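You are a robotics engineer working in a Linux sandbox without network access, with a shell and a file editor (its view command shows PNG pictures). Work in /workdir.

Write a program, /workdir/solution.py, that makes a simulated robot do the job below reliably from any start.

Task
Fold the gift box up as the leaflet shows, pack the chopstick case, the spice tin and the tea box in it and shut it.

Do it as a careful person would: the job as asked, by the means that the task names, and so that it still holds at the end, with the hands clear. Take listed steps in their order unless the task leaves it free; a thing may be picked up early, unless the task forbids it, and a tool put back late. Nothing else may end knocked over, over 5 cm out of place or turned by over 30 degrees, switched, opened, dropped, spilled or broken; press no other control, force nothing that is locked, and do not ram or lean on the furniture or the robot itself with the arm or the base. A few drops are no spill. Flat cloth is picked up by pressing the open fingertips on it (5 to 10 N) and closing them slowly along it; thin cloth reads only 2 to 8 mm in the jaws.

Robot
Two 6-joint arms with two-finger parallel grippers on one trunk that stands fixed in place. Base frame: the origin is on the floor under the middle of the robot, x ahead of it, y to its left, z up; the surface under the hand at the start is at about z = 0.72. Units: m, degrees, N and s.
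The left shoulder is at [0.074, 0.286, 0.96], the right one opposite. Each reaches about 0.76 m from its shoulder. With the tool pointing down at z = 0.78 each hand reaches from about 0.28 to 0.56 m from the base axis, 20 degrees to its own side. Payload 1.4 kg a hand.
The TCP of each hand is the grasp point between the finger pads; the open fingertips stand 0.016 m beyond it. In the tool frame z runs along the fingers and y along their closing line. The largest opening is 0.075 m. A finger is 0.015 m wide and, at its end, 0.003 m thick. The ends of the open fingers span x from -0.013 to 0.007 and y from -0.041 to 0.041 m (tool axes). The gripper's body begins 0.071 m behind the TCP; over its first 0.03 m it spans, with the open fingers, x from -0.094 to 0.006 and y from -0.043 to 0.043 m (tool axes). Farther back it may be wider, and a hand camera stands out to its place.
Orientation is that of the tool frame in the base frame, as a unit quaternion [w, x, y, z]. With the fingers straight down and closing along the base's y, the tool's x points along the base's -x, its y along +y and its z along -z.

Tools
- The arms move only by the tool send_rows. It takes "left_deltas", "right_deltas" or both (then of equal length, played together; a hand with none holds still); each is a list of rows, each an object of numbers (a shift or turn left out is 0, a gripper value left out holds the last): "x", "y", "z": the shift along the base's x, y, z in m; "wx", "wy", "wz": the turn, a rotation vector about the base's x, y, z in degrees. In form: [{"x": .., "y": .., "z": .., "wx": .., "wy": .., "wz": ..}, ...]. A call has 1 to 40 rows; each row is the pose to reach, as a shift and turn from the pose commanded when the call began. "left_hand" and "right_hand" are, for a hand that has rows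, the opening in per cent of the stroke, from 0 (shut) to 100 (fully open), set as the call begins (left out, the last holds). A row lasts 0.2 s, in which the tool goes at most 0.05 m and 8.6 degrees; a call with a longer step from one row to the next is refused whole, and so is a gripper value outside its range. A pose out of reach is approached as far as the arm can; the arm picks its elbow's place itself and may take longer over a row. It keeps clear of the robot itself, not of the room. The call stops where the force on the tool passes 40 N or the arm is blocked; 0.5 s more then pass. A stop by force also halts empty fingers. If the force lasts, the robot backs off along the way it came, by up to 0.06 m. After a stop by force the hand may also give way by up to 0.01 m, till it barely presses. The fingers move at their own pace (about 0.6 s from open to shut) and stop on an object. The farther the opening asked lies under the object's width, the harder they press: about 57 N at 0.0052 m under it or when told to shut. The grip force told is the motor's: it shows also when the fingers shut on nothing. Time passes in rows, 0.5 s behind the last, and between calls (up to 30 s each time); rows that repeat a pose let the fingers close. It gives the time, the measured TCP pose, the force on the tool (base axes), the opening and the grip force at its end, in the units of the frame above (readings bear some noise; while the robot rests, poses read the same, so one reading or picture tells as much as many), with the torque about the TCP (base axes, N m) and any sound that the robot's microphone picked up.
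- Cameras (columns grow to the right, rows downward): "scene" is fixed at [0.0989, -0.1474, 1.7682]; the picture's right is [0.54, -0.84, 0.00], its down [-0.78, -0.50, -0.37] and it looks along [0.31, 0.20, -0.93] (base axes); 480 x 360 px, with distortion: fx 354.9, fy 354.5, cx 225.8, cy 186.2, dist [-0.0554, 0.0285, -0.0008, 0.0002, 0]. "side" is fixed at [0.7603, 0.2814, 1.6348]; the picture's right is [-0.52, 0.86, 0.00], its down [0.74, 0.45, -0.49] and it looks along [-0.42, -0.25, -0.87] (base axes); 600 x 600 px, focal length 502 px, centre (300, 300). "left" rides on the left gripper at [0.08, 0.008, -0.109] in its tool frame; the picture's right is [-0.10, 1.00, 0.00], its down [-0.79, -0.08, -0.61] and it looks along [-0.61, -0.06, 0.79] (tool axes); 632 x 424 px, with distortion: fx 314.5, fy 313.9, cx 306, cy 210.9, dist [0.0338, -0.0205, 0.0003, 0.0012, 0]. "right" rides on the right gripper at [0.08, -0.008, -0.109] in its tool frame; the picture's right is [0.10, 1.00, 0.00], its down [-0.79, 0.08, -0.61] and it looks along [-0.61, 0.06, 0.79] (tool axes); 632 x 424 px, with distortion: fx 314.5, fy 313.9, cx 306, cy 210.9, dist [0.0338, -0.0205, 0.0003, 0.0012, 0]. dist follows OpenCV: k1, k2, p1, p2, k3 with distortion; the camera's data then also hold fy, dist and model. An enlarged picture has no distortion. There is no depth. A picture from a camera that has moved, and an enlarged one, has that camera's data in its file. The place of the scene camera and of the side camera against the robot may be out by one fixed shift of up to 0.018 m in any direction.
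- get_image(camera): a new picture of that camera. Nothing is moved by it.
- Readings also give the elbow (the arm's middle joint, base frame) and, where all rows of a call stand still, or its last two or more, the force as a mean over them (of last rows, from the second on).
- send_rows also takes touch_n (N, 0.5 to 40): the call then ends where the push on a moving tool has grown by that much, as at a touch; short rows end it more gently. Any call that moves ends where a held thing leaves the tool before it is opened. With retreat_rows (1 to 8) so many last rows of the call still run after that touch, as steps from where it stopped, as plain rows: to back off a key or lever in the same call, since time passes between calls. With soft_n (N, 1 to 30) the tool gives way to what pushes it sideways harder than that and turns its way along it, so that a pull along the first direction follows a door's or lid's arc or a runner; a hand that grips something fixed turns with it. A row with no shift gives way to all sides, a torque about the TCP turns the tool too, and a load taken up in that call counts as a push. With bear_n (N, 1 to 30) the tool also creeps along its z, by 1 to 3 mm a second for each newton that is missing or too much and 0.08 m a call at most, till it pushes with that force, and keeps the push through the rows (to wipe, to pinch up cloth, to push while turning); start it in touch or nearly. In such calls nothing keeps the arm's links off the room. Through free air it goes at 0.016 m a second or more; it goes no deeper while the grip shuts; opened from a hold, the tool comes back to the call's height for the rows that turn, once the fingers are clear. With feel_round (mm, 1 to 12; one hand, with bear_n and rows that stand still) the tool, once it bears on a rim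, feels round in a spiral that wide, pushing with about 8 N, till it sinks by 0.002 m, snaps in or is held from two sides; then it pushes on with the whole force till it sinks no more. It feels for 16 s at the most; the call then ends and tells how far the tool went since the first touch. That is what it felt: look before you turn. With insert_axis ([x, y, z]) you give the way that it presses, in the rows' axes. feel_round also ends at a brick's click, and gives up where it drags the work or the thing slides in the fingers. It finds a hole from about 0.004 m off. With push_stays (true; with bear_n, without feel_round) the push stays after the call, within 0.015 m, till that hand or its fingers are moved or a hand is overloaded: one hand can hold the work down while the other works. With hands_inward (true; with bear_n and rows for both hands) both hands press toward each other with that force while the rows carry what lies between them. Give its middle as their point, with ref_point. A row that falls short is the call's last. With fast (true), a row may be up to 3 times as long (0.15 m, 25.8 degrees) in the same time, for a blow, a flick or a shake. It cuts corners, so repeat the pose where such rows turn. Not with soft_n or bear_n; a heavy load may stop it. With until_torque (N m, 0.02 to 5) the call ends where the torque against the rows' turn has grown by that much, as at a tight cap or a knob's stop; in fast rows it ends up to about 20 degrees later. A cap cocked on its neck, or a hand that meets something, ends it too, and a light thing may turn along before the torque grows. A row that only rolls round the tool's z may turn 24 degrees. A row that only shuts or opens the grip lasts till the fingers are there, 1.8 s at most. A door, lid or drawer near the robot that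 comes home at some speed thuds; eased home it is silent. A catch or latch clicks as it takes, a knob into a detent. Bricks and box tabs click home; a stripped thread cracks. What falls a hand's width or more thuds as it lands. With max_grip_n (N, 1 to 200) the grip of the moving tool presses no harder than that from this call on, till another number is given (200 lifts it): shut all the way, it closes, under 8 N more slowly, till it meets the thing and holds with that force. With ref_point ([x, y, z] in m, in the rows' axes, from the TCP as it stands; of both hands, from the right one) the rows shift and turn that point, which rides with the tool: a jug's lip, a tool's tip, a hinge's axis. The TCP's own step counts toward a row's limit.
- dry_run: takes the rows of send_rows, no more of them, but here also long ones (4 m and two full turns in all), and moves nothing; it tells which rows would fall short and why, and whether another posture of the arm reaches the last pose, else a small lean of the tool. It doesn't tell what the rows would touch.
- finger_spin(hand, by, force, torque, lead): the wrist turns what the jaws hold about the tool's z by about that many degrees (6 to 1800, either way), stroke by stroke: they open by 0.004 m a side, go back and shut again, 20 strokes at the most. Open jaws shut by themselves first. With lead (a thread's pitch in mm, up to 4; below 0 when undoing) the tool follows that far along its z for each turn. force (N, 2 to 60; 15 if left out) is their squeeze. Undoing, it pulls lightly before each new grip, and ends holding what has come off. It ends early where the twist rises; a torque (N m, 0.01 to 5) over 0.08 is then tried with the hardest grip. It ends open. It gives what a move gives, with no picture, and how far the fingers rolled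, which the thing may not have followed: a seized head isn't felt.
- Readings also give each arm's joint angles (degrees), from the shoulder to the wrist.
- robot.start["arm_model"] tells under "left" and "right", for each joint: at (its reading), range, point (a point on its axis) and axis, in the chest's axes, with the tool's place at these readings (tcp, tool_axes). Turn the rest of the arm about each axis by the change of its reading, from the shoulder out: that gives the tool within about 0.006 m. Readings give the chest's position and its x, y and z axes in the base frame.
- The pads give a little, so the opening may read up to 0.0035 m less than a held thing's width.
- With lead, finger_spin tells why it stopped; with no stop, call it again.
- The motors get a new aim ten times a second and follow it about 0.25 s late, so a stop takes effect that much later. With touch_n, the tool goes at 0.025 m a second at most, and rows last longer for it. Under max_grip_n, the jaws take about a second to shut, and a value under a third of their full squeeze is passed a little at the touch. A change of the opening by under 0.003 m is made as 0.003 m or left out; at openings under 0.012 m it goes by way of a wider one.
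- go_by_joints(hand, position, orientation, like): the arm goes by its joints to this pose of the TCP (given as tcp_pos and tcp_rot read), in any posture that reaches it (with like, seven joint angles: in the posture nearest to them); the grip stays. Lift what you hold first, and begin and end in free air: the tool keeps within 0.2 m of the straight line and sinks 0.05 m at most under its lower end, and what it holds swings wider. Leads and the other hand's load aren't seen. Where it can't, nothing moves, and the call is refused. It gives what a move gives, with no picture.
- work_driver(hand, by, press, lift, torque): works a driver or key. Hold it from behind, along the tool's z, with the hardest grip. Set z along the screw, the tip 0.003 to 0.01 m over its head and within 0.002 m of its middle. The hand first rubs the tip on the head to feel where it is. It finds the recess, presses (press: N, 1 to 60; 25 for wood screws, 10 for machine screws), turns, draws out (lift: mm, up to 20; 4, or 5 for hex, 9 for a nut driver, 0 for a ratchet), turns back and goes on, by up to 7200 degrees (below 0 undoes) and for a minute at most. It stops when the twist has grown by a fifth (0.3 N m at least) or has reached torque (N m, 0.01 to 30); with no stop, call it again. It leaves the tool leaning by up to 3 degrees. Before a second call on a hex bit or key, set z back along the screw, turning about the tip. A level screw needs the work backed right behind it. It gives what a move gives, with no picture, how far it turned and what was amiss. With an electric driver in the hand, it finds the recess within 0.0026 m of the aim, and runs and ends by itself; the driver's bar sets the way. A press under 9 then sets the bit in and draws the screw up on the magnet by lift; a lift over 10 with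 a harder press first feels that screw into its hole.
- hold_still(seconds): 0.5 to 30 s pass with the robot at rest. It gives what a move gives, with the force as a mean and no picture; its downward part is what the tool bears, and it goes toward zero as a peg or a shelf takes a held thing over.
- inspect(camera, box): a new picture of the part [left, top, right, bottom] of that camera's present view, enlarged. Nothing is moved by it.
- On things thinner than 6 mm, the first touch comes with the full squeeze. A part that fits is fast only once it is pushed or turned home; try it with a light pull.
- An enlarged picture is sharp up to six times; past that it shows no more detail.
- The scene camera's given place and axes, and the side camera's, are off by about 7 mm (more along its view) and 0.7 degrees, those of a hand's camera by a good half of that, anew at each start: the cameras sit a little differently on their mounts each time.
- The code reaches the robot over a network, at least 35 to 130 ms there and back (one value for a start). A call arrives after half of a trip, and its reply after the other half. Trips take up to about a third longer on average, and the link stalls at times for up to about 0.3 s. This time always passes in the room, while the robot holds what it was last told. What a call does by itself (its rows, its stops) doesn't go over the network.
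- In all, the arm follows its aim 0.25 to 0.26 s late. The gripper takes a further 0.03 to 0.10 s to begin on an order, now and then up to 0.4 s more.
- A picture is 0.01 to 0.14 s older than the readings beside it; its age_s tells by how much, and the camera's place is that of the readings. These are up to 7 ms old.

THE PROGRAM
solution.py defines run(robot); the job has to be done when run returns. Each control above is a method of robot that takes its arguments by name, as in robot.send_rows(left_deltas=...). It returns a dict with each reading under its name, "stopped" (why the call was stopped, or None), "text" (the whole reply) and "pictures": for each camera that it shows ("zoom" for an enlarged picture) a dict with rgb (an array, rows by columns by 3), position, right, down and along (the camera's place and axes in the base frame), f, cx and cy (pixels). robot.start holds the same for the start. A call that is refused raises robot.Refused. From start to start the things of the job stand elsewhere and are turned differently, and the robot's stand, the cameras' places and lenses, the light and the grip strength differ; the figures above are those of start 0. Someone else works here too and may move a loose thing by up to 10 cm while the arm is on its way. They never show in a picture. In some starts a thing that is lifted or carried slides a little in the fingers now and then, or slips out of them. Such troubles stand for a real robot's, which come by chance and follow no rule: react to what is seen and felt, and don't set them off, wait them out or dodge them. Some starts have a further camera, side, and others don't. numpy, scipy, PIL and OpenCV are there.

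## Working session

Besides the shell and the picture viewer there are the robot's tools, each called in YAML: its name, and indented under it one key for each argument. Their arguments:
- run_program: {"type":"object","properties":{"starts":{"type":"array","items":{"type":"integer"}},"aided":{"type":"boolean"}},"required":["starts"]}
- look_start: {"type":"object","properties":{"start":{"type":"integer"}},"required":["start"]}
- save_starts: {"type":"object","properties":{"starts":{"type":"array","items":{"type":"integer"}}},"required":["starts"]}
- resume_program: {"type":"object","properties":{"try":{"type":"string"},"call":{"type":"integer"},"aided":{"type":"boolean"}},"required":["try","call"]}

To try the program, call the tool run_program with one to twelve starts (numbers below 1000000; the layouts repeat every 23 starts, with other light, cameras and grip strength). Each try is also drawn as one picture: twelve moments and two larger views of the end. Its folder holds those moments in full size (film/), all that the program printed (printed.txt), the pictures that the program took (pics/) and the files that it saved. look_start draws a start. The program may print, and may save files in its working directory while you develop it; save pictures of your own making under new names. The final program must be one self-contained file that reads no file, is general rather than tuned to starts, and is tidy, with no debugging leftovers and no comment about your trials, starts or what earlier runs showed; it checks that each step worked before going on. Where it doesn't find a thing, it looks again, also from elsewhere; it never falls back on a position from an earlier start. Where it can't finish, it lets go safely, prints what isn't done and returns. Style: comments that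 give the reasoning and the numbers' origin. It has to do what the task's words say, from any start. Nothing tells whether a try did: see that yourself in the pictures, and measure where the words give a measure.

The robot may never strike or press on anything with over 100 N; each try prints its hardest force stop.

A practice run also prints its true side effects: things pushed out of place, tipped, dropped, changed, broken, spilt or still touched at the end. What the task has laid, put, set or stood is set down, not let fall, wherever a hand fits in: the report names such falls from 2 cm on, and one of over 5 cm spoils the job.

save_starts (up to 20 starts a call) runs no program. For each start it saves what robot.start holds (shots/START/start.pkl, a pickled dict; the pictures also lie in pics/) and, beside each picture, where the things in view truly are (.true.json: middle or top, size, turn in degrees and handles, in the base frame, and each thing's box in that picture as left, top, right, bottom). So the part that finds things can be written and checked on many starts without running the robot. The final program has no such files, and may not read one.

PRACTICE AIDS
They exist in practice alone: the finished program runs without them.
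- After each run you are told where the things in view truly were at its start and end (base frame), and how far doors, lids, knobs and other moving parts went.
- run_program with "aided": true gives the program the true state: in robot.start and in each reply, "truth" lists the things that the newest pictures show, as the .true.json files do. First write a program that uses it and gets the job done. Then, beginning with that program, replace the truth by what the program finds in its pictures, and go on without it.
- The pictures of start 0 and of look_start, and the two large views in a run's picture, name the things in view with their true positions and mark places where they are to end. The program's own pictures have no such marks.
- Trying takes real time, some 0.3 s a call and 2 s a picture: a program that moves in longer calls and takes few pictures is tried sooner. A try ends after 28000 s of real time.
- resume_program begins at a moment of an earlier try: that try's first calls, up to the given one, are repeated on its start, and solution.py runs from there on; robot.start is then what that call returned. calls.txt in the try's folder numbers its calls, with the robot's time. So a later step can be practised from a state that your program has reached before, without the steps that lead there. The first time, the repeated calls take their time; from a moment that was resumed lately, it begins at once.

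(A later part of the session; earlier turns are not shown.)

```bash
cd /workdir; cat src/f_goods.py
```

```text
class Packer(Rig):
    """Finds and carries the three items."""
    PLACES = {'spice tin': ((-31, 2, 20), 90), 'tea box': ((31, 2, 20), 90), 'chopstick case': ((0, 10, 37), 0)}
    LEAN = {'spice tin': 30, 'tea box': 30, 'chopstick case': 0}

    def spot(self, item, views, half):
        shape = item.posed(angles=dict.fromkeys(item.panels, -150)) if self.in_box(item) else item
        guess, score = search(views, shape, (half, half), range(-90, 90, 6), .002, self.box)
        seen = fit(views, guess, (12, 8, 4, 3), screen=self.box)
        log('#%d spot' % self.calls, item.name, score, seen.points, seen.share, item_error(self, seen))
        if score + seen.share > .45 and seen.share > .25 and seen.points > 12:
            self.items[item.name] = item.posed(seen.T)
            return True
        return False

    def find(self, name, hands=()):
        item = self.items[name]
        if item.T is not None and self.spot(item, [self.zoom(item, .05)] + [self.look(a.hand) for a in hands], .05):
            return self.items[name]
        self.park()
        places = [(None, None)] + [(a, vec(.4, -a.s * y, TABLE)) for y in (0, .35) for a in self.both]
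        for a, place in places:
            view = self.watch(a, place) if a else self.look('scene')
            self.park()
            guess = search([view], item.posed(pose((.5, 0, TABLE + item.height))), (.35, .62), range(0, 180, 10))[0]
            if self.spot(guess, [view if a else self.zoom(guess, .05)], .04):
                return self.items[name]
        raise Failed(f'the {name} is not to be seen')

    def can_hold(self, a, item, T):
        return (min(a.room(T), a.room(raised(T, .05))) > 4
                and self.gauge(a, item.width + .028, item.name)(a.solve(T)[0])[[0, 2]].min() > -.002)

    def grasps(self, item, leans):
        for lean in leans:
            options = [(a, pose((.004 - item.height) * UP, axes(-UP, vec(way)) @ rotm((0, -lean, 0))) @ pose(mm(2)))
                       for a in self.both for way in (1, -1)]
            options.sort(key=lambda o: 300 * norm(o[0].outward(item.T[:3, 3])) - o[0].room(item.T @ o[1]))
            yield from ((a, grasp) for a, grasp in options if self.can_hold(a, item, item.T @ grasp))

    def take(self, a, item, grasp):
        self.reach(a, raised(item.T @ grasp, .045), item.width + .028)
        seen = self.find(item.name, [a])
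        if np.greater(gap(item.T, seen.T), (.02, 10)).any():
            raise Failed(f'the {item.name} has been moved')
        T = seen.T @ pose(vec((inv(seen.T) @ item.T)[0, 3])) @ grasp
        self.reach(a, raised(T, .025))
        self.move({a: T}, .05)
        self.grip(a, 12)
        log('width', a.width * 1e3)
        if abs(a.width - item.width) > .006:
            raise Failed(f'the {item.name} was not caught')
        a.load, a.source = item.posed(inv(grasp)), T
        self.items[item.name] = Item(item.name)
        self.move({a: raised(T, .025)}, .08)
        say(self, 'taken')

    def slide(self, a):
        views, before = [self.look(a.hand)], a.load.T
        held = a.load.posed(a.tip @ before)
        seen = fit(views, search(views, held, (.024, .024), [0], .002)[0], (12, 8, 4), (.01, .002, .004, 0, 6, 2))
        offset = np.clip((inv(held.T) @ seen.T)[0, 3], -.015, .015)
        log('slide', seen.points, seen.share, (inv(held.T) @ seen.T)[:3, 3] * 1e3, rotv(inv(held.T) @ seen.T))
        a.load = a.load.posed(before @ pose(vec(offset * (seen.share > .4))))
        return before @ inv(a.load.T)

    def put(self, a, T, height):
        self.reach(a, raised(T, height))
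        if a.width < a.load.width - .006:
            raise Failed(f'the {a.load.name} has slipped out')
        T = T @ self.slide(a)
        say(self, 'over')
        self.move({a: [raised(T, height), raised(T, .008)]}, .07, rest=0)
        self.move({a: raised(T, -.001)}, .02, rest=2)
        item, a.load = a.load.posed(T @ a.load.T), None
        self.set_jaws(a, item.width + .008, rest=3)
        say(self, 'put')
        self.move({a: raised(T, height + .01)}, .07)
        self.items[item.name] = item

    def pull(self, item, goal):
        p = item.T[:3, 3]
        a = min(self.both, key=lambda a: norm(a.outward(p)))
        out, way = unit(a.outward(p)), unit(goal - p)
        options = [pose(p, axes(lean * out - UP, -out)) for lean in (.1, .4, .6, .8, 1)]
        T = next((T for T in options if a.room(raised(T, .03)) > 4), options[-1])
        self.reach(a, raised(T, .025), 0)
        if norm(self.find(item.name, [a]).T[:3, 3] - p) < .008:
            shift, force = pose(way * min(norm(goal - p), .15)), 3 * way - 5 * UP
            self.move({a: [T, (T, -5 * UP)]}, .03)
            self.move({a: [(T, force), (shift @ T, force), shift @ T, raised(shift @ T, .04)]}, .06)
            self.items[item.name] = item.posed(shift @ item.T)
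            say(self, 'pulled')
        self.park(a)

    def in_way(self, item, spare=0):
        points = item.cloud()
        near = (abs(points[:, 1] - self.site[1]) < .335) & (points[:, 0] < self.site[0] + .13)
        if self.box.angle['back wall'] > 45:
            return near.any()
        track = np.linspace(apply(self.box.T, mm(0, 45)), self.site, 8)
        return near.any() or norm(points[:, None] - track, axis=2).min() < .255 + spare

    def set_aside(self, item):
        others = cKDTree(np.vstack([t.cloud() for t in (self.box, *self.items.values())
                                    if t.T is not None and t.name != item.name]))
        (near, right, left), spots = self.bounds, []
        for x, y, yaw in itertools.product(np.arange(.36, .55, .03), (-.45, -.37, .37, .45), (0, 180)):
            spot = item.posed(pose(self.home + (x, y, TABLE + item.height), rotm(yaw * UP)))
            points = spot.cloud()
            margin = min(points[:, 0].min() - near, points[:, 1].min() - right, left - points[:, 1].max())
            if margin > .015 and not self.in_way(spot, .01) and others.query(points)[0].min() > .025:
                spots.append(spot)
        spots.sort(key=lambda spot: np.dot(gap(spot.T, item.T), (1, .001)))
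        if not spots:
            raise Failed(f'there is no room for the {item.name}')
        for a, grasp in self.grasps(item, (15, 30, 0, -20)):
            for spot in spots:
                if self.can_hold(a, item, spot.T @ grasp) and any(self.grasps(spot, [self.LEAN[item.name]])):
                    self.take(a, item, grasp)
                    self.put(a, spot.T @ grasp, .025)
                    return self.park(a)
        self.pull(item, spots[0].T[:3, 3])

    def clear(self):
        for _ in range(8):
            blocking = [item for item in map(self.find, GOODS) if self.in_way(item)]
            if not blocking:
                return
            self.set_aside(max(blocking, key=lambda item: abs(item.T[1, 3])))
        raise Failed('the items are still in the way')

    def in_box(self, item):
        return len(self.locked) == 2 and (abs(apply(inv(self.box.T), item.T[:3, 3])) < mm(80, 50, 60)).all()

    def pack(self, name):
        for _ in range(4):
            item = self.find(name)
            if self.in_box(item):
                return
            a, grasp = next(self.grasps(item, [self.LEAN[name]]), (None, None))
            if a:
                break
            self.set_aside(item)
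        else:
            raise Failed(f'the {name} cannot be grasped')
        self.take(a, item, grasp)
        self.locate()
        middle, yaw = self.PLACES[name]
        way = np.sign(grasp[0, 0])
        place = pose(mm(*middle), rotm(-way * yaw * UP))
        if not yaw:
            place = turn(mm(0, -4, 20), vec(1), 15) @ place @ turn(vec(0), UP, 180 * (way != a.s))
        self.put(a, self.box.T @ place @ grasp, .098 - place[2, 3])
        self.park(a)
        self.locate()
        self.items[name] = item.posed(self.box.T @ pose(mm(*middle), rotm(yaw * UP)))
        if not self.in_box(self.find(name)):
            raise Failed(f'the {name} does not lie inside the box')
        log('packed', apply(inv(self.box.T), self.items[name].T[:3, 3]) * 1e3)
```

```bash
cd /workdir; cat src/g_job.py
```

```text
class Job(Packer):
    def at(self, p, lean, camera, pad=(0,)):
        z = rotm(np.cross(vec(*lean), UP)) @ -UP
        return self.box.T @ pose(mm(*p), axes(z, vec(*camera))) @ pose(-mm(*pad))

    def push(self, *force):
        return self.box.T[:3, :3] @ vec(*force)

    def expect(self, angles):
        self.box = self.box.posed(angles=angles)

    def require(self, least, *panels):
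        for panel in panels:
            if self.box.angle[panel] < least:
                raise Failed(f'the {panel} is folded by only {self.box.angle[panel]:.0f} degrees')

    def rise(self, a, z):
        self.move({a: [a.wanted, raised(a.wanted, TABLE + z - a.wanted[2, 3])]})

    def let_go(self, a):
        self.move({a: a.wanted})
        self.set_jaws(a, .03)
        self.rise(a, .085)

    def withdraw(self):
        anyway = contextlib.suppress(Failed)
        for _ in range(4):
            for a in sorted(self.both, key=lambda a: a not in self.moving):
                if gap(a.wanted, a.park)[0] > .01:
                    with anyway:
                        self.move({a: a.tip})
                        if a.load and a.width > a.load.width - .006:
                            self.put(a, a.source, .025)
                    if a.load and a.width > a.load.width - .006 and a.tip[2, 3] > TABLE + .04:
                        continue
                    a.load = None
                    with anyway:
                        self.set_jaws(a, .075 if a.width > .0005 else .012, rest=6)
                    with anyway:
                        self.move({a: raised(a.wanted, .03) @ pose(-.03 * UP)}, .08)
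                        self.rise(a, max(.13, a.wanted[2, 3] - TABLE))
            for a in self.both:
                with anyway:
                    self.park(a)

    def attempt(self, step, *arguments):
        for count in range(5):
            try:
                if count and step != self.survey:
                    self.study()
                return step(*arguments)
            except Failed as reason:
                print(f'{step.__name__}: {reason}')
                self.withdraw()
        raise Failed('five tries have failed')

    def survey(self):
        self.find_blank()
        for name in GOODS:
            with contextlib.suppress(Failed):
                self.find(name)
        for a in self.both:
            self.calibrate(a)

    def presser(self, a, p):
        out = a.outward(p)
        lean = np.interp(norm(out), (.38, .5), (0, .3)) * unit(out) + (0, .1 * a.s, 0)
        return pose(p, axes(lean - UP, vec(0, -a.s)))

    def drag(self):
        self.clear()
        s = np.sign(self.box.T[1, 1])
        goal, flat = pose(self.site + mm(0, -35 * s), axes(UP, vec(s))), self.box.posed(np.eye(4))
        spots = table_grid(mm(0, 80, 2), (.2, .18), .02).reshape(-1, 3)
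        for angle in range(0, 360, 45):
            spots = spots[abs(flat.hit(UP, spots + .013 * vec(*cos_sin(angle)) - UP) - 1) < .002]
        for _ in range(8):
            self.study()
            start = self.box.T
            if np.less(gap(start, goal), (.015, 5)).all():
                return
            here, there = (apply(T, mm(0, 45)) for T in (start, goal))
            for share in 1, .75, .5, .3, 0:
                tracks = np.array([apply(pose((there - here) * t) @ turn(here, rotv(goal @ inv(start)), share * t)
                                         @ start, spots) for t in np.linspace(0, 1, 7)])
                room = {}
                for a in self.both:
                    out = a.outward(tracks)
                    room[a] = np.min([.21 - out[..., 1] * a.s, out[..., 0] - .19, .5 - norm(out, axis=2),
                                      tracks[..., 0] - self.bounds[0] - .03], (0, 1))
                if min(map(max, room.values())) > 0:
                    break
            paths = {}
            for a in self.both:
                track = tracks[:, room[a].argmax()]
                poses = [self.presser(a, p) for p in track]
                ways = np.gradient(track, axis=0)
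                forces = 8 * (.45 * ways / (norm(ways, axis=1, keepdims=True) + 3e-4) - UP)
                paths[a] = [(poses[0], -8 * UP), *zip(poses, forces), (poses[-1], -8 * UP), poses[-1],
                            raised(poses[-1], .04)]
                self.reach(a, raised(poses[0], .02), 0)
            log('drag', rotv(goal @ inv(start))[2], share, *[spots[r.argmax()][:2] * 1e3 for r in room.values()])
            self.recheck()
            self.move({a: path[0][0] for a, path in paths.items()}, .04, rest=0)
            self.move(paths, .08)
            self.box = self.box.posed(pose(there - here) @ turn(here, rotv(goal @ inv(start)), share) @ start)
        raise Failed('the flat box does not follow the hands')

    def raise_edge(self, lifter, panel, x, hinge, length):
        holder, out, camera = self.arm[-lifter.s], vec(0, np.sign(hinge)), vec(-np.sign(self.box.T[1, 1]))

        def finger(r, z):
            return self.at(vec(x, hinge, z) + (r + 3) * out, 10 * out - 6 * camera, camera - .1 * out, (4,))

        def held(shift, z):
            return self.at(vec(x, hinge, z) + (shift - 85) * out, 40 * out, camera)

        def force(outward, up):
            return self.push(*outward * out + up * UP)

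        for press in 13, 13, 15, 11, 13:
            self.reach(holder, held(0, 15), 0)
            self.reach(lifter, finger(length + 5, 20), 0)
            self.recheck()
            foot, self.doubts = finger(length + 5, 0), [{panel: range(0, 71, 5)}]
            self.move({holder: [held(0, 2), (held(0, 2), force(0, -7))], lifter: [foot, (foot, force(0, -8))]}, .03)
            self.move({holder: [(held(8, 2), force(7, -9)), (held(8, 2), force(press - 1, -22))]}, .015)
            self.move({lifter: [(foot, force(-press, up)) for up in (-8, -6, -4, -2, 0)]})
            self.move({lifter: [(finger(length * c + 4, length * n + 1), force(-press * c, 2 - press * n))
                                for c, n in map(cos_sin, (*range(0, 24, 2), 33, 44, 55))]}, .03)
            say(self, 'lifted')
            self.move({holder: (held(8, 2), force(0, -10)), lifter: [lifter.wanted, finger(length + 15, length)]}, .06)
            self.rise(holder, .02)
            self.measure(lifter, (0, hinge))
            if self.box.angle[panel] > 14:
                return
        raise Failed(f'the {panel} slips off the finger')

    def edges(self):
        self.drag()
        s = np.sign(self.box.T[1, 1])
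        if self.box.angle['tuck flap'] < 14:
            self.raise_edge(self.arm[-s], 'tuck flap', 0, 227.6, 55.2)
        if self.box.angle['front wall'] < 14:
            self.raise_edge(self.arm[s], 'front wall', 28 * s, -56, 61.6)

    def walls(self):
        if self.box.angle['back wall'] < 45:
            self.edges()
        s = np.sign(self.box.T[1, 1])
        front, back = self.arm[s], self.arm[-s]

        def finger(y, z, lean):
            return self.at((20 * s, y, z), (0, lean), (-s,), (-2,))

        def behind(w, r, angle, lean=45):
            c, n = cos_sin(angle)
            return finger(w * (56 + r * c + 4 * n), r * n - 4 * c, -w * np.interp(angle, (95, 130), (lean, 36)))

        self.reach(back, finger(29, 15, -40), 0)
        self.reach(front, finger(-140, 40, 45), 0)
        self.recheck()
        self.doubts = {'back wall': range(0, 101, 10), 'lid': range(-5, 66, 10)}, {'front wall': range(0, 81, 10)}
        self.move({back: [finger(29, 2, -40), (finger(29, 2, -40), -10 * UP)]}, .03)
        self.move({front: [behind(-1, 80, 8), behind(-1, 52, 12)] + [behind(-1, 50, d) for d in range(25, 146, 20)]
                   + [(behind(-1, 50, 145), -7 * UP)]}, .08)
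        self.rise(back, .072)
        if self.box.angle['tuck flap'] > 31:
            self.move({back: finger(205, 50, -20)})
            self.move({back: [finger(245, 38, -20), finger(270, 4, -20)]}, .06, rest=10)
        self.move({back: finger(310, 50, -55)})
        self.move({back: [behind(1, 250, 2.6, 55), behind(1, 202, 3, 55), behind(1, 196, 6, 55)]}, .08)
        self.move({back: [behind(1, 196, d) for d in range(15, 121, 15)]}, .12, rest=12)
        say(self, 'arc')
        self.move({back: [behind(1, 196, d) for d in range(105, 44, -15)] + [behind(1, 130, 25, 66)]})
        self.move({back: behind(1, 50, 42, 66)}, .08)
        say(self, 'low')
        self.move({back: [behind(1, 50, 55, 55)] + [(behind(1, 50, d), self.push(0, *cos_sin(d + 90)) * 3)
                                                    for d in range(70, 146, 15)] + [(behind(1, 50, 145), -7 * UP)],
                   front: [(front.wanted, self.push(0, force, -7)) for force in (0, 2, 3, 3, 3, 2, 1, 0)]}, .06)
        say(self, 'over')
        self.call('hold_still', seconds=12)
        for a, w, y in (back, 1, 180), (front, -1, -110):
            self.move({a: [behind(w, 50, d) for d in range(145, 84, -15)] + [finger(y, 65, -45 * w)]}, .08)
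        self.expect({'front wall': 88, 'back wall': 78, 'lid': -4})
        self.study()
        self.require(65, 'front wall', 'back wall')

    @property
    def stand(self):
        return pose((max(self.bounds[0] + .08, self.home[0] + .405), *self.site[1:]), rotm(-90 * UP))

    def shift(self):
        goal = self.stand
        for _ in range(5):
            if np.less(gap(self.box.T, goal), (.015, 4)).all():
                return
            options, start = [], self.box.T
            for a in self.both:
                clearance = self.gauge(a, 0)
                for side in -1, 1:
                    grip, track = inv(start) @ self.at((25 * side, -56, 42), (0,), (side,)), []
                    for t in np.linspace(0, 1, 11):
                        B = blend(start, goal, t)
                        if (a.room(B @ grip) < 8 or a.outward(B[:3, 3]) @ B[:3, 1] < 0
                                or clearance(a.solve(B @ grip)[0])[2] < 0):
                            break
                        track.append(B @ grip)
                        options.append((len(track), -abs(a.solve(track[0])[0] - a.q).max(), a, track, grip))
            if not options:
                raise Failed('no hand can reach the front wall')
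            *_, a, track, grip = max(options, key=lambda option: option[:2])
            self.park(self.arm[-a.s])
            self.reach(a, raised(track[0], .045), .045)
            self.recheck()
            self.move({a: track[0]}, .08)
            self.grip(a, 12)
            self.move({a: track}, .1, 30)
            say(self, 'shifted %s %d' % (a.hand, len(track)))
            self.let_go(a)
            self.box = self.box.posed(track[-1] @ inv(grip))
            self.study()
        raise Failed('the box does not follow the hand')

    def pinch_over(self, a, panel, hinge, attitude, fold=165):
        frame = self.box.frames()[panel]

        def behind(angle, width, r=35, force=0):
            c, n = cos_sin(angle)
            p = mm(*hinge) + mm(a.s * (r * c + 2 * n), 0, r * n - 2 * c - width / 2)
            return frame @ pose(p, attitude), force * frame[:3, :3] @ (-a.s * n, 0, max(c, 0))

        self.reach(a, behind(-22, 42, 70)[0], .042)
        self.move({a: [behind(-32, 42, 44), behind(0, 42, 38)]
                   + [behind(angle, 42, force=2) for angle in (25, 50, 75, 95, 115)]}, .06)
        say(self, 'round', at=(0, .05, .08))
        self.confirm(a, 12)
        self.move({self.arm[-a.s]: (self.arm[-a.s].wanted, -8 * UP)}, rest=0)
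        for angle in 132, 148, fold:
            width = 35 * cos_sin(angle)[1] + 2
            self.move({a: behind(angle, width, force=2)}, .08, jaws={a: width / 1e3}, squeeze=200,
                      rest=10 * (angle == fold))
        say(self, 'pinch', at=(0, .05, .08))
        self.move({a: behind(140, 28)}, .1, jaws={a: .028}, rest=0)
        self.move({a: [behind(115, 45), behind(90, 45), behind(50, 45, 50)]}, .08, jaws={a: .045})

    def back_ear(self, a):
        s, wall = a.s, self.box.frames()['back wall']

        def behind(angle, r=35):
            (c, n), t = cos_sin(angle), np.interp(angle, (40, 160), (0, 1))
            way = vec(*cos_sin(20 * t)) * (-s, 1, 0)
            return pose(apply(wall, mm(s * (88.4 + r * c + 4 * n), 90 - 18 * t, r * n - 5 * c - 3)),
                        rotm(self.push(10)) @ self.at((0,), (57 - 9 * t) * way, -way)[:3, :3])

        back = pose(self.push(0, .025))
        self.reach(a, back @ behind(0, 75), 0)
        self.move({a: [back @ behind(0, 41), behind(0, 39)] + [behind(d) for d in range(20, 81, 20)]}, .06)
        say(self, 'half')
        self.confirm(a, 15)
        self.move({a: [behind(d) for d in range(100, 161, 20)]}, .08, rest=15)
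        say(self, 'ear')
        self.move({a: [behind(135), behind(110), behind(85), behind(30, 90)]}, .08)

    def ears(self, s):
        a, holder = self.arm[s], self.arm[-s]
        front, back = (f'{SIDE[s]} {end} ear' for end in END.values())

        def inside(y, z):
            return self.astride((-35 * s, y, z), 36)

        def hold(y):
            self.rise(holder, .014)
            self.move({holder: [inside(y, 11), inside(y, 4), (inside(y, 4), -20 * UP)]}, .03)
            self.locate()

        self.shift()
        self.reach(holder, inside(10, 75), .054)
        self.recheck()
        self.doubts = [{ear: range(-10, 121, 5)} for ear in (front, back)]
        self.move({holder: [inside(10, 75), inside(10, 14)]})
        if self.box.angle[back] < 78:
            hold(28)
            self.back_ear(a)
            self.expect({back: 88, 'back wall': min(self.box.angle['back wall'], 67)})
        if self.box.angle[front] < 78:
            self.expect({'front wall': min(self.box.angle['front wall'], 82)})
            hold(-12)
            self.pinch_over(a, 'front wall', (88.4 * s, -87), axes((-.8 * s, .6, 0), vec(0, 1)))
            self.expect({front: 90})
        self.rise(holder, .075)
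        self.measure(a, (70 * s, 0, 50))
        self.require(78, front, back)

    def astride(self, p, pitch, lean=0):
        return self.at(p, (lean,), (0, -1)) @ turn(vec(0), vec(0, 1), -pitch)

    def clamp(self, s):
        a, holder = self.arm[s], self.arm[-s]

        def end(z):
            return self.astride((-88.4 * s, 12, z), 36)

        def prod(x, y, z):
            return self.at((x * s, y, z), (-55 * s,), (s,))

        self.shift()
        self.reach(holder, end(78), .04)
        self.recheck()
        self.move({holder: [end(78), end(14)]}, .1)
        self.move({holder: [end(5), (end(3), -10 * UP)]}, .03, jaws={holder: .025})
        if -s in self.locked:
            self.move({holder: end(7)})
            self.grip(holder, 45)
            return self.locate()
        self.reach(a, prod(66, -95, 40), 0)
        self.move({a: [prod(66, -60, 40), prod(66, -85, 40)]}, .05)
        wing = apply(self.box.posed(np.eye(4)).frames()['lid'], mm(0, 210)) * 1e3
        self.reach(a, prod(116, wing[1] + 25, 85))
        self.move({a: [prod(116, 115, 100), prod(116, 90, 100)]}, .06)
        say(self, 'prod', cam='side')
        self.move({holder: (end(4), -2 * UP)})
        self.grip(holder, 45)
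        say(self, 'gripped', cam='side')
        self.move({a: [prod(116, 105, 100), prod(160, 105, 100)]})
        self.expect({'front wall': 87, 'back wall': 87})
        say(self, 'clamped')
        self.doubts = [{'back wall': range(50, 91, 5)}]
        self.resolve([self.zoom(self.box, .08)])
        self.require(78, 'back wall')

    def side(self, s):
        a, holder = self.arm[s], self.arm[-s]

        def finger(x, z, lean, width=0, y=-3):
            return self.astride((x * s, y, z), 35 + y / 3, -lean * s) @ pose(mm(0, -s * width / 2))

        def behind(r, angle, width=0):
            c, n = cos_sin(angle)
            return finger(90.7 + r * c + 4 * n, r * n - 4 * c, 45, width)

        def over(angle, lean):
            (c, n), r = cos_sin(angle), np.interp(angle, (60, 120), (24, 31))
            return finger(89 - r * n + 3 * c, 63 + r * c + 2 * n, lean, 36), 85 / r * self.push(-s * max(c, 0), 0, -n)

        def jaws(x, z, lean):
            return self.astride((x * s, 10, z), 38, lean * s)

        if s in self.locked:
            return
        self.clamp(s)
        strip = [f'{SIDE[s]} {part}' for part in ('outer wall', 'wall top', 'inner wall')]
        self.doubts = [{'back wall': range(50, 91, 5)}] * (not self.locked)
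        self.doubts += [{part: range(0, 91, step) for part, step in zip(strip, (15, 30, 45))}]
        level = holder.wanted
        if sum(self.box.angle[part] for part in strip) < 100:
            self.reach(a, behind(155, 8), 0)
            self.move({holder: (turn(apply(self.box.T, mm(-91 * s)), self.box.T[:3, 1], -8 * s) @ level, -4 * UP)},
                      spin=10)
            self.move({a: behind(113, 8)}, .06)
            self.move({holder: (level, -12 * UP), a: behind(113, 12)}, spin=10)
            self.move({a: [behind(113, 20), behind(113, 30), behind(113, 40)]}, .06)
            self.move({a: behind(113, 45, 36)}, jaws={a: .036}, squeeze=200, rest=2)
            say(self, 'under')
            self.move({a: [behind(*m, 36) for m in ((108, 60), (94, 75), (87, 85), (86, 92))]}, .08)
            approach = [over(25, 45)]
        else:
            self.move({holder: (level, -12 * UP)})
            self.reach(a, finger(138, 64, 45, 36), .036)
            approach = [finger(115, 66, 45, 36), finger(88, 74, 45, 36)]
        say(self, 'up')
        self.move({a: approach + [over(45, 45), over(65, 42), over(80, 33)]}, .03)
        say(self, 'open')
        self.confirm(a, 15)
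        self.move({a: [over(98, 22), over(115, 14)]}, .03, rest=0)
        self.move({a: (finger(61, 38, 14, 30, 10), -UP)}, .03, jaws={a: .03}, squeeze=200)
        say(self, 'in')
        self.confirm(a, 18)
        self.let_go(holder)
        self.park(holder)
        self.move({a: (jaws(78, 14, 3), -.5 * UP)}, .04)
        say(self, 'narrow', cam='side', size=.5, at=(0, -.03, .08))
        self.confirm(a, 15)
        self.move({a: jaws(89, 14, 6)}, .03, jaws={a: 0}, squeeze=30, rest=6)
        say(self, 'shut', cam='side', size=.5, at=(0, -.03, .08))
        self.confirm(a, 21)
        self.expect(dict.fromkeys(strip, 90))
        T, axis = self.astride((88.4 * s, 12, 8), 38), self.push(0, -s)
        for lean, squeeze in (9, 25), (12, 25), (15, 25), (18, 25), (0, 25), (12, 32), (17, 32):
            if self.heard.count('click') < 2:
                self.move({a: (turn(apply(self.box.T, mm(85 * s, 0, 35)), axis, lean) @ T, -15 * UP,
                               .055 * squeeze * bool(lean) * axis)}, spin=15, jaws={a: 0}, squeeze=squeeze, rest=3)
                say(self, 'pry', cam='side', size=.5, at=(0, -.03, .08))
                self.confirm(a, 25)
        self.move({a: [(T, -15 * UP), T]}, spin=15)
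        if self.heard.count('click') < 2:
            raise Failed('the tabs have not clicked')
        self.locked.add(s)
        self.heard, self.doubts = [], ()
        self.expect(dict.fromkeys(('front wall', 'back wall', *(f'{SIDE[s]} {end} ear' for end in END.values())), 90))
        with contextlib.suppress(Failed):
            self.locate()
            self.move({a: self.stand @ inv(self.box.T) @ a.tip}, .05)
        self.let_go(a)
        self.study()

    def on_tuck(self, a, back=0, *angles):
        frame = self.box.posed(angles=dict(zip(('lid', 'tuck flap'), angles))).frames()['tuck flap']
        return frame @ pose(mm(48 * a.s, 262, .8), axes((-.8 * a.s, -.6, 0), vec(0, 1))) @ pose(-back * UP)

    def hold_tuck(self, a, squeeze):
        self.shift()
        self.reach(a, self.on_tuck(a, .05), .05)
        self.recheck()
        self.move({a: [self.on_tuck(a, .05), self.on_tuck(a)]}, .08)
        self.grip(a, squeeze)

    def wing(self, s):
        a, holder, wing = self.arm[s], self.arm[-s], f'{SIDE[s]} lid wing'
        self.hold_tuck(holder, 20)
        self.doubts = [{wing: range(-10, 121, 5)}]
        self.move({holder: (holder.wanted, -8 * UP)})
        self.pinch_over(a, 'lid', (82.6 * s, 178), axes((-.94 * s, -.34, 0), vec(0, -1)))
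        self.expect({wing: 90})
        self.move({holder: holder.wanted})
        self.set_jaws(holder, .04)
        self.move({holder: self.on_tuck(holder, .05)}, .1)
        self.measure(a, (70 * s, 30, 120))
        self.require(85, wing)

    def tuck(self):
        a = self.arm[1]
        self.hold_tuck(a, 45)
        lid, tuck = self.box.angle['lid'], self.box.angle['tuck flap']
        path = [self.on_tuck(a, 0, *angles) for angles in np.linspace((lid, tuck), (lid - 8, 105), 18)]
        path = [(T, -4 * UP) for T in itertools.takewhile(lambda T: a.room(T) > 3, path)]
        self.doubts = [{'lid': range(-20, 21, 4), 'tuck flap': range(15, 76, 10)}]
        self.move({a: path}, spin=25, rest=40)
        say(self, 'twist %d' % len(path), at=(0, 0, .1), size=.34)
        self.move({a: path[:9:-1] + [self.on_tuck(a, 0, lid, 66)]}, spin=25)
        self.set_jaws(a, .024)
        self.move({a: a.wanted @ pose(-.06 * UP)}, .1)
        self.expect({'tuck flap': 55})
        self.measure(a, (0, 30, 150), .8)
        self.require(40, 'tuck flap')

    def shut(self):
        a = self.arm[1]

        def touch(panel, r, lid, tuck, pitch, pad, force):
            R = rotm(pitch * self.box.T[:3, 0]) @ self.at((0,), (-35,), (1,))[:3, :3]
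            p = apply(self.box.posed(angles={'lid': lid, 'tuck flap': tuck}).frames()[panel], mm(0, 227.6 + r))
            return pose(p, R) @ pose(-mm(2, pad)), -force * UP

        def face(lid, tuck, width, force):
            return touch('tuck flap', 36, lid, tuck, max(lid - 33, 0), width / 2 + 1, force)

        def top(lid, pitch, width, force):
            return touch('lid', -35, lid, 0, pitch, -width / 2, force)

        def follow(width, *path, limit=16):
            self.move({a: list(path)}, .04, 20, jaws={a: width / 1e3}, squeeze=10)
            say(self, 'close', at=(0, 0, .1), cam='side', size=.34)
            self.confirm(a, limit)

        if self.box.angle['lid'] < 25:
            self.shift()
        lid, tuck = self.box.angle['lid'], self.box.angle['tuck flap']
        self.reach(a, (face(lid, tuck - 25, 56, 0) if lid < 70 else top(60, 0, 48, 0))[0], .056)
        self.recheck()
        self.doubts = [{'lid': range(-10, 91, 5), 'tuck flap': (60, 90)}]
        if lid < 70:
            ridge = min(lid + 4, 45)
            follow(56, *(face(*m) for m in np.linspace((lid, tuck, 56, 0), (ridge, 112, 56, 2), 8)))
            follow(47, face(ridge, 113, 47, 1.5))
            follow(38, *(face(angle, 115, 38, 1.5) for angle in (ridge, ridge + 1, *np.linspace(ridge + 2, 65, 9))))
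            follow(38, top(70, 20, 38, 2), top(74, 0, 38, 2), limit=22)
        self.expect({'lid': 90, 'tuck flap': 90})
        follow(48, top(80, 0, 48, 3), top(86, 0, 48, 4), top(92, 0, 48, 6), limit=22)
        self.call('hold_still', seconds=10)
        self.move({a: [a.wanted, raised(a.wanted, .05)]}, .05)
        self.measure(a, (0, -20, 60), .8)
        self.require(84, 'lid')
```

```bash
cd /workdir; cat src/e_rig.py
```

```text
class Rig:
    """Both arms and the cameras, and what they know of the table."""

    def __init__(self, robot):
        self.robot, self.heard = robot, []
        self.arm = {s: Arm(robot.start, s) for s in SIDE}
        self.both = tuple(self.arm.values())
        self.box = Solid('gift box', PANELS, 1.6, 0.)
        self.items = {name: Item(name) for name in GOODS}
        self.scene, self.skew, self.wood = View(robot.start['pictures']['scene']), np.eye(4), {}
        self.bounds, self.doubts, self.locked, self.moving = None, (), set(), []

    @property
    def home(self):
        return mm(*np.mean([a.cal[6:8] for a in self.both], 0))

    @property
    def site(self):
        return vec(max(self.home[0] + .385, self.bounds[0] + .1), self.home[1], TABLE)

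    def call(self, control, **arguments):
        try:
            reply = getattr(self.robot, control)(**arguments)
        except self.robot.Refused as refusal:
            raise Failed(str(refusal))
        self.heard += re.findall(r'\w+', ' '.join(re.findall(r'heard:(.*)', reply['text'])))
        if 'left_tcp_pos' in reply:
            for a in self.both:
                a.read(reply)
        return reply

    def move(self, paths, speed=.18, spin=40, jaws={}, rest=1, squeeze=None):
        marks, self.moving = {}, list(paths)
        for a, path in paths.items():
            path = [m if isinstance(m, tuple) else (m,) for m in (path if isinstance(path, list) else [path])]
            marks[a] = [(a.wanted, a.force)] + [(T, np.concatenate([*load, np.zeros(6)])[:6]) for T, *load in path]
        steps = {a: [] for a in paths}
        for i in range(max(map(len, marks.values())) - 1):
            legs = {a: (m + m[-1:] * (i + 1))[i:i + 2] for a, m in marks.items()}
            longest = np.max([(*gap(A, B), norm(G - F)) for (A, F), (B, G) in legs.values()], 0)
            count = max(1, int(np.ceil(max(longest / (speed, spin, 25)) / .2)))
            for a, ((A, F), (B, G)) in legs.items():
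                steps[a] += [(blend(A, B, t), F + t * (G - F)) for t in np.arange(1, count + 1) / count]
        rows, ends = {a: [] for a in paths}, {}
        for a in paths:
            q, way = a.goal, a.way
            stuck = q if a.force.any() else a.q - LASH * way
            for T, F in steps[a]:
                q, error = a.solve(T, q)
                if error > 3e-3:
                    raise Failed(f'the {a.hand} hand cannot reach')
                going = abs(q - stuck) > .12
                way, stuck = np.where(going, np.sign(q - stuck), way), np.where(going, q, stuck)
                wrench = np.r_[F[:3], F[3:] + np.cross(T[:3, :3] @ TIP[:3, 3], F[:3])]
                lead = a.chain.jacobian(q)[1].T @ wrench / STIFF + way * (RUB + RUB_LOAD * abs(a.weight(q)) + LASH)
                rows[a].append(a.chain.links(q + SAG + lead)[0])
            rows[a] += rows[a][-1:] * rest
            ends[a] = q, way, F
        for a in paths:
            a.goal, a.way, a.force = ends[a]
        options = {a.hand + '_hand': float(np.clip(width / .075 * 100, 0, 100)) for a, width in jaws.items()}
        self.play(rows, dict(options, max_grip_n=squeeze) if squeeze else options)

    def play(self, rows, options):
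        count = max(map(len, rows.values()))
        rows = {a: rows.get(a, [a.sent] * count) for a in self.both if a in rows or a.force.any()}
        queue = [[a.sent for a in rows]]
        for row in zip(*rows.values()):
            last = queue[-1]
            parts = int(np.max([np.divide(gap(A, B), (.049, 8.4)) for A, B in zip(last, row)])) + 1
            queue += [[blend(A, B, (i + 1) / parts) for A, B in zip(last, row)] for i in range(parts)]
        batch = dict(zip(rows, zip(*queue[1:41])))
        keys = 'x', 'y', 'z', 'wx', 'wy', 'wz'
        reply = self.call('send_rows', **options, **{
            a.hand + '_deltas': [dict(zip(keys, np.r_[(T - a.sent)[:3, 3], rotv(T @ inv(a.sent))].tolist()))
                                 for T in poses] for a, poses in batch.items()})
        stopped, done = reply['stopped'], 40
        for a in self.both:
            a.sent = a.tcp if stopped else batch.get(a, [a.sent])[-1]
        if stopped and 'held thing left' in stopped and not any(a.load for a in rows):
            row = re.search(r'row (\d+)', stopped)
            done = int(row[1]) if row else done
        elif stopped or 'out of reach' in reply['text']:
            for a in self.both:
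                a.sent, a.goal, a.force = a.tcp, a.q, np.zeros(6)
            raise Failed(stopped or 'a hand fell short')
        if queue[done + 1:]:
            self.play(dict(zip(rows, map(list, zip(*queue[done + 1:])))), options)

    def confirm(self, a, limit):
        """A fingertip that stays over so many mm from its aim has jammed on something, or slipped off it."""
        if gap(a.tip, a.wanted)[0] > limit / 1e3:
            raise Failed(f'the {a.hand} hand is off its path')

    def set_jaws(self, a, width, squeeze=None, rest=2):
        self.move({a: (a.wanted, a.force)}, jaws={a: width}, squeeze=squeeze, rest=rest)

    def grip(self, a, squeeze):
        """Shut the jaws, and wait till they stand."""
        for _ in range(8):
            width = a.width
            self.set_jaws(a, 0, squeeze)
            if a.width > width - .0005:
                return

    def gauge(self, a, width, ignore=None):
        """A function of the joints: the arm's distance to the things, the table, the trunk and the other arm."""
        other = self.arm[-a.s]
        others, sizes = other.spheres(other.q, other.width)
        things = [t for t in (self.box, *self.items.values()) if t.T is not None and t.name != ignore]
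        tree = cKDTree(np.vstack([t.cloud() for t in things] + [vec(0)]))
        trunk = apply(a.base, (0, 0, .855))

        def clearance(q):
            P, r = a.spheres(q, width)
            if a.load:
                ends = np.outer(np.linspace(-.5, .5, 5), vec(a.load.length - a.load.width))
                P, r = np.vstack([P, apply(a.tip_at(q) @ a.load.T, ends)]), np.r_[r, [.03] * 5]
            to_trunk = norm(np.maximum(abs(P - trunk) - (.18, .42, .035), 0), axis=1)
            to_other = (norm(P[:, None] - others, axis=2) - sizes).min(1)
            return np.array([(tree.query(P)[0] - r).min(), (P[:, 2] - r).min() - TABLE,
                             (to_trunk - r).min() - .005, (to_other - r)[12:].min() - .02])
        return clearance

    def reach(self, a, goal, width=None):
        """Go to a pose round all obstacles: the shortest way through a random web of postures."""
        if a.room(goal) < 0:
            raise Failed(f'the {a.hand} hand cannot reach')
        clearance, other = self.gauge(a, max(a.width, width or 0)), self.arm[-a.s]
        nodes, random = [a.goal, a.solve(goal)[0]], np.random.default_rng(0)
        if clearance(nodes[1])[3] < .01 and not other.force.any() and gap(other.wanted, other.park)[0] > .02:
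            self.reach(other, other.park)
            return self.reach(a, goal, width)
        ends = [(q, clearance(q) - .003) for q in nodes]

        def free(q):
            need = np.min([least + max(0, norm((q - end) * SWEEP) - 4) / 1e3 for end, least in ends], 0)
            return (clearance(q) >= np.minimum(need, .018)).all()

        nodes += [a.solve(raised(T, up) @ pose(-back * UP))[0] for T in (a.wanted, goal)
                  for up, back in ((.04, 0), (.09, 0), (0, .05), (.05, .05))] + [a.solve(a.park)[0]]
        for i, j in random.integers(len(nodes), size=(60, 2)):
            q = nodes[i] + random.uniform() * (nodes[j] - nodes[i]) + random.normal(0, (14, 12, 12, 20, 20, 35))
            nodes.append(np.clip(q, *(a.chain.range + (4, -4)).T))
        heap, seen = [(0, 0, 0, [a.goal])], set()
        while heap:
            cost, i, _, path = heapq.heappop(heap)
            leg = np.linspace(nodes[i], path[-1], int(abs((nodes[i] - path[-1]) * SWEEP).max() / 2) + 1, False)
            if i in seen or not all(map(free, leg)):
                continue
            seen.add(i)
            path = path + [*leg[::3][::-1]]
            if i == 1:
                return self.move({a: [a.tip_at(q) for q in path[2:-1]] + [goal]}, .2,
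                                 jaws={} if width is None else {a: width})
            for j in set(range(len(nodes))) - seen:
                heapq.heappush(heap, (cost + norm((nodes[j] - nodes[i]) * SWEEP) + 3, j, i, path))
        raise Failed(f'the {a.hand} hand finds no free way')

    def park(self, *arms):
        for a in arms or self.both:
            if gap(a.wanted, a.park)[0] > .01:
                self.reach(a, a.park)

    def view(self, camera, reply):
        view = View(next(iter(reply['pictures'].values())))
        view.T = next((a.tip @ a.eye for a in self.both if a.hand == camera), self.skew @ view.T)
        if camera not in self.wood:
            self.wood[camera] = view.wood()
        view.balance(self.wood[camera])
        for a in self.both:
            view.hide(*a.spheres(a.q, a.width))
        return view

    def look(self, camera):
        return self.view(camera, self.call('get_image', camera=camera))

    def zoom(self, thing, margin):
        """The scene camera's enlarged picture of a thing and so much around it."""
        points = np.vstack([thing.cloud() + margin * vec(*cos_sin(angle)) for angle in range(0, 360, 45)])
        pixels = self.scene.project(apply(inv(self.skew), points))
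        low = np.clip(pixels.min(0), 0, self.scene.size - 60)
        box = np.r_[low, np.clip(pixels.max(0), low + 60, self.scene.size)]
        return self.view('scene', self.call('inspect', camera='scene', box=box.astype(int).tolist()))

    def watch(self, a, point, lean=.3):
        """A hand camera's picture from 0.32 m, with the point 18 degrees off the tool's axis: above the fingers."""
        out = unit(a.outward(point))
        for slope in lean, .5, .8, 1.2:
            R = axes(slope * out - UP, -out)
            T = pose(point - R @ (vec(-.1, 0, .3) + a.mount[:3, 3]), R)
            if a.room(T) > 8 and self.gauge(a, 0)(a.solve(T)[0])[:3].min() > .02:
                self.reach(a, T, 0)
                break
        return self.look(a.hand)

    def find_blank(self):
        self.move({a: a.park for a in self.both})
        view = self.look('scene')
        self.bounds = table_bounds(view)
        box = search([view], self.box.posed(pose((.45, 0, TABLE))), (.25, .35), range(0, 360, 5), .005)[0]
        view = self.zoom(box, .03)
        given = inv(self.skew) @ view.T
        box = fit([view], box, (20, 12, 6, 4, 3, 3), camera=(.012,) * 3 + (.7,) * 3)
        if box.share < .4:
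            raise Failed('the flat box is not in view')
        self.box, self.skew = box, view.T @ inv(given)

    def sight(self, a):
        view, wide = self.look(a.hand), len(a.sights) < 2
        if wide:
            view.T = self.box.T @ inv(search([view], self.box, (.08, .08), range(-12, 13, 3))[0].T) @ view.T
        box = fit([view], self.box, (40, 30) * wide + (25, 15, 8, 4, 3, 3), (0,) * 6, camera=(.05,) * 3 + (15,) * 3)
        log('sight', box.points, box.share)
        if box.points > 70 and box.share > .5:
            doubt = np.linalg.inv(box.information) + np.diag([.0004] * 3 + [.12] * 3) ** 2
            a.sights.append((a.q + FLEX * a.weight(a.q) - LASH * a.way, view.T,
                             np.linalg.cholesky(np.linalg.inv(doubt)).T))
            a.calibrate()

    def calibrate(self, a):
        random = np.random.default_rng(0)
        for _ in range(4):
            before, middle = self.box.T, apply(self.box.T, mm(0, 50))
            a.sights, poses, clearance = [], [], self.gauge(a, 0)
            while len(poses) < 40:
                c, s = cos_sin(random.uniform(-40, 140))
                R = axes((random.uniform(-.4, .9), a.s * random.uniform(-.3, 1.1), -1), (-c, -a.s * s, 0))
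                gaze = R @ (-.4, 0, .9)
                eye = middle + vec(*random.uniform(-.06, .06, 2)) - gaze * random.uniform(.22, .3)
                T = pose(eye - R @ a.mount[:3, 3], R)
                if gaze[2] < -.6 and T[1, 3] * a.s < .1 and T[0, 3] < .5 and a.room(T) > 12:
                    q = a.solve(T)[0]
                    poses += [(T, q)] * bool(clearance(q).min() > .05)
            tour = [min(poses, key=lambda p: abs(p[1] - a.q).sum())]
            while len(tour) < 8:
                tour.append(max(poses, key=lambda p: min(norm(p[1] - q) for _, q in tour)))
            while tour:
                tour.sort(key=lambda p: -abs(p[1] - a.q).max())
                T = tour.pop()[0]
                if a.room(T) > 4:
                    self.reach(a, T, 0)
                    self.sight(a)
            self.reach(a, a.park)
            self.locate()
            moved, turned = gap(before, self.box.T)
            log('cal', a.hand, a.cal, a.calibrate(), moved * 1e3, turned)
            if moved < .002 and turned < 1 and (a.calibrate() < 8).sum() >= 6:
                return
            a.cal = a.GUESS.copy()
        raise Failed(f'the {a.hand} arm could not be calibrated')

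    def fitted(self, hinges, views):
        walls = () if self.locked else ('front wall', 'back wall')
        swaying = [name for name in (*walls, 'lid', 'tuck flap') if self.box.angle[name]]
        return fit(views, self.box, (24, 16, 10, 6, 4, 3), hinges=dict.fromkeys((*swaying, *hinges), 5))

    def locate(self, hinges=(), views=()):
        """Find the box again, and the angles of these hinges and of the big panels that are free to sway."""
        box = self.fitted(hinges, views or [self.zoom(self.box, .04)])
        if box.share < .4 or box.points < 40:
            raise Failed('the box is not where and as it should be')
        self.box = box

    def resolve(self, views):
        """Settle the doubts. Each gives hinges that have been worked on, and the angles that they may have now."""
        self.box = self.fitted((), views)
        for ranges in self.doubts:
            self.box = scan(views, self.box, ranges)
        self.locate([name for ranges in self.doubts for name in ranges], views)
        self.doubts = ()

    def study(self):
        """Look for the box with the hands out of the way: where it was, else around that and from both hands."""
        self.park()
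        if not self.doubts:
            with contextlib.suppress(Failed):
                return self.locate()
        views = [self.zoom(self.box, .14)]
        for a in self.both:
            guess = search(views, self.box, (.13, .13), range(-48, 49, 4))[0]
            views.append(self.watch(a, guess.cloud().mean(0)))
            self.park(a)
        self.box = search(views, self.box, (.13, .13), range(-48, 49, 4))[0]
        self.resolve(views[1:] + [self.zoom(self.box, .04)])

    def measure(self, a, point, lean=.3):
        """Settle the doubts with a look at a point of the box from one hand and from the scene camera."""
        self.park(self.arm[-a.s])
        self.resolve([self.watch(a, apply(self.box.T, mm(*point)), lean), self.zoom(self.box, .04)])

    def recheck(self):
        """The box may have been moved while a hand was on its way to it."""
        before = self.box.T
        self.locate()
        if np.greater(gap(before, self.box.T), (.008, 3)).any():
            raise Failed('the box has been moved')
```

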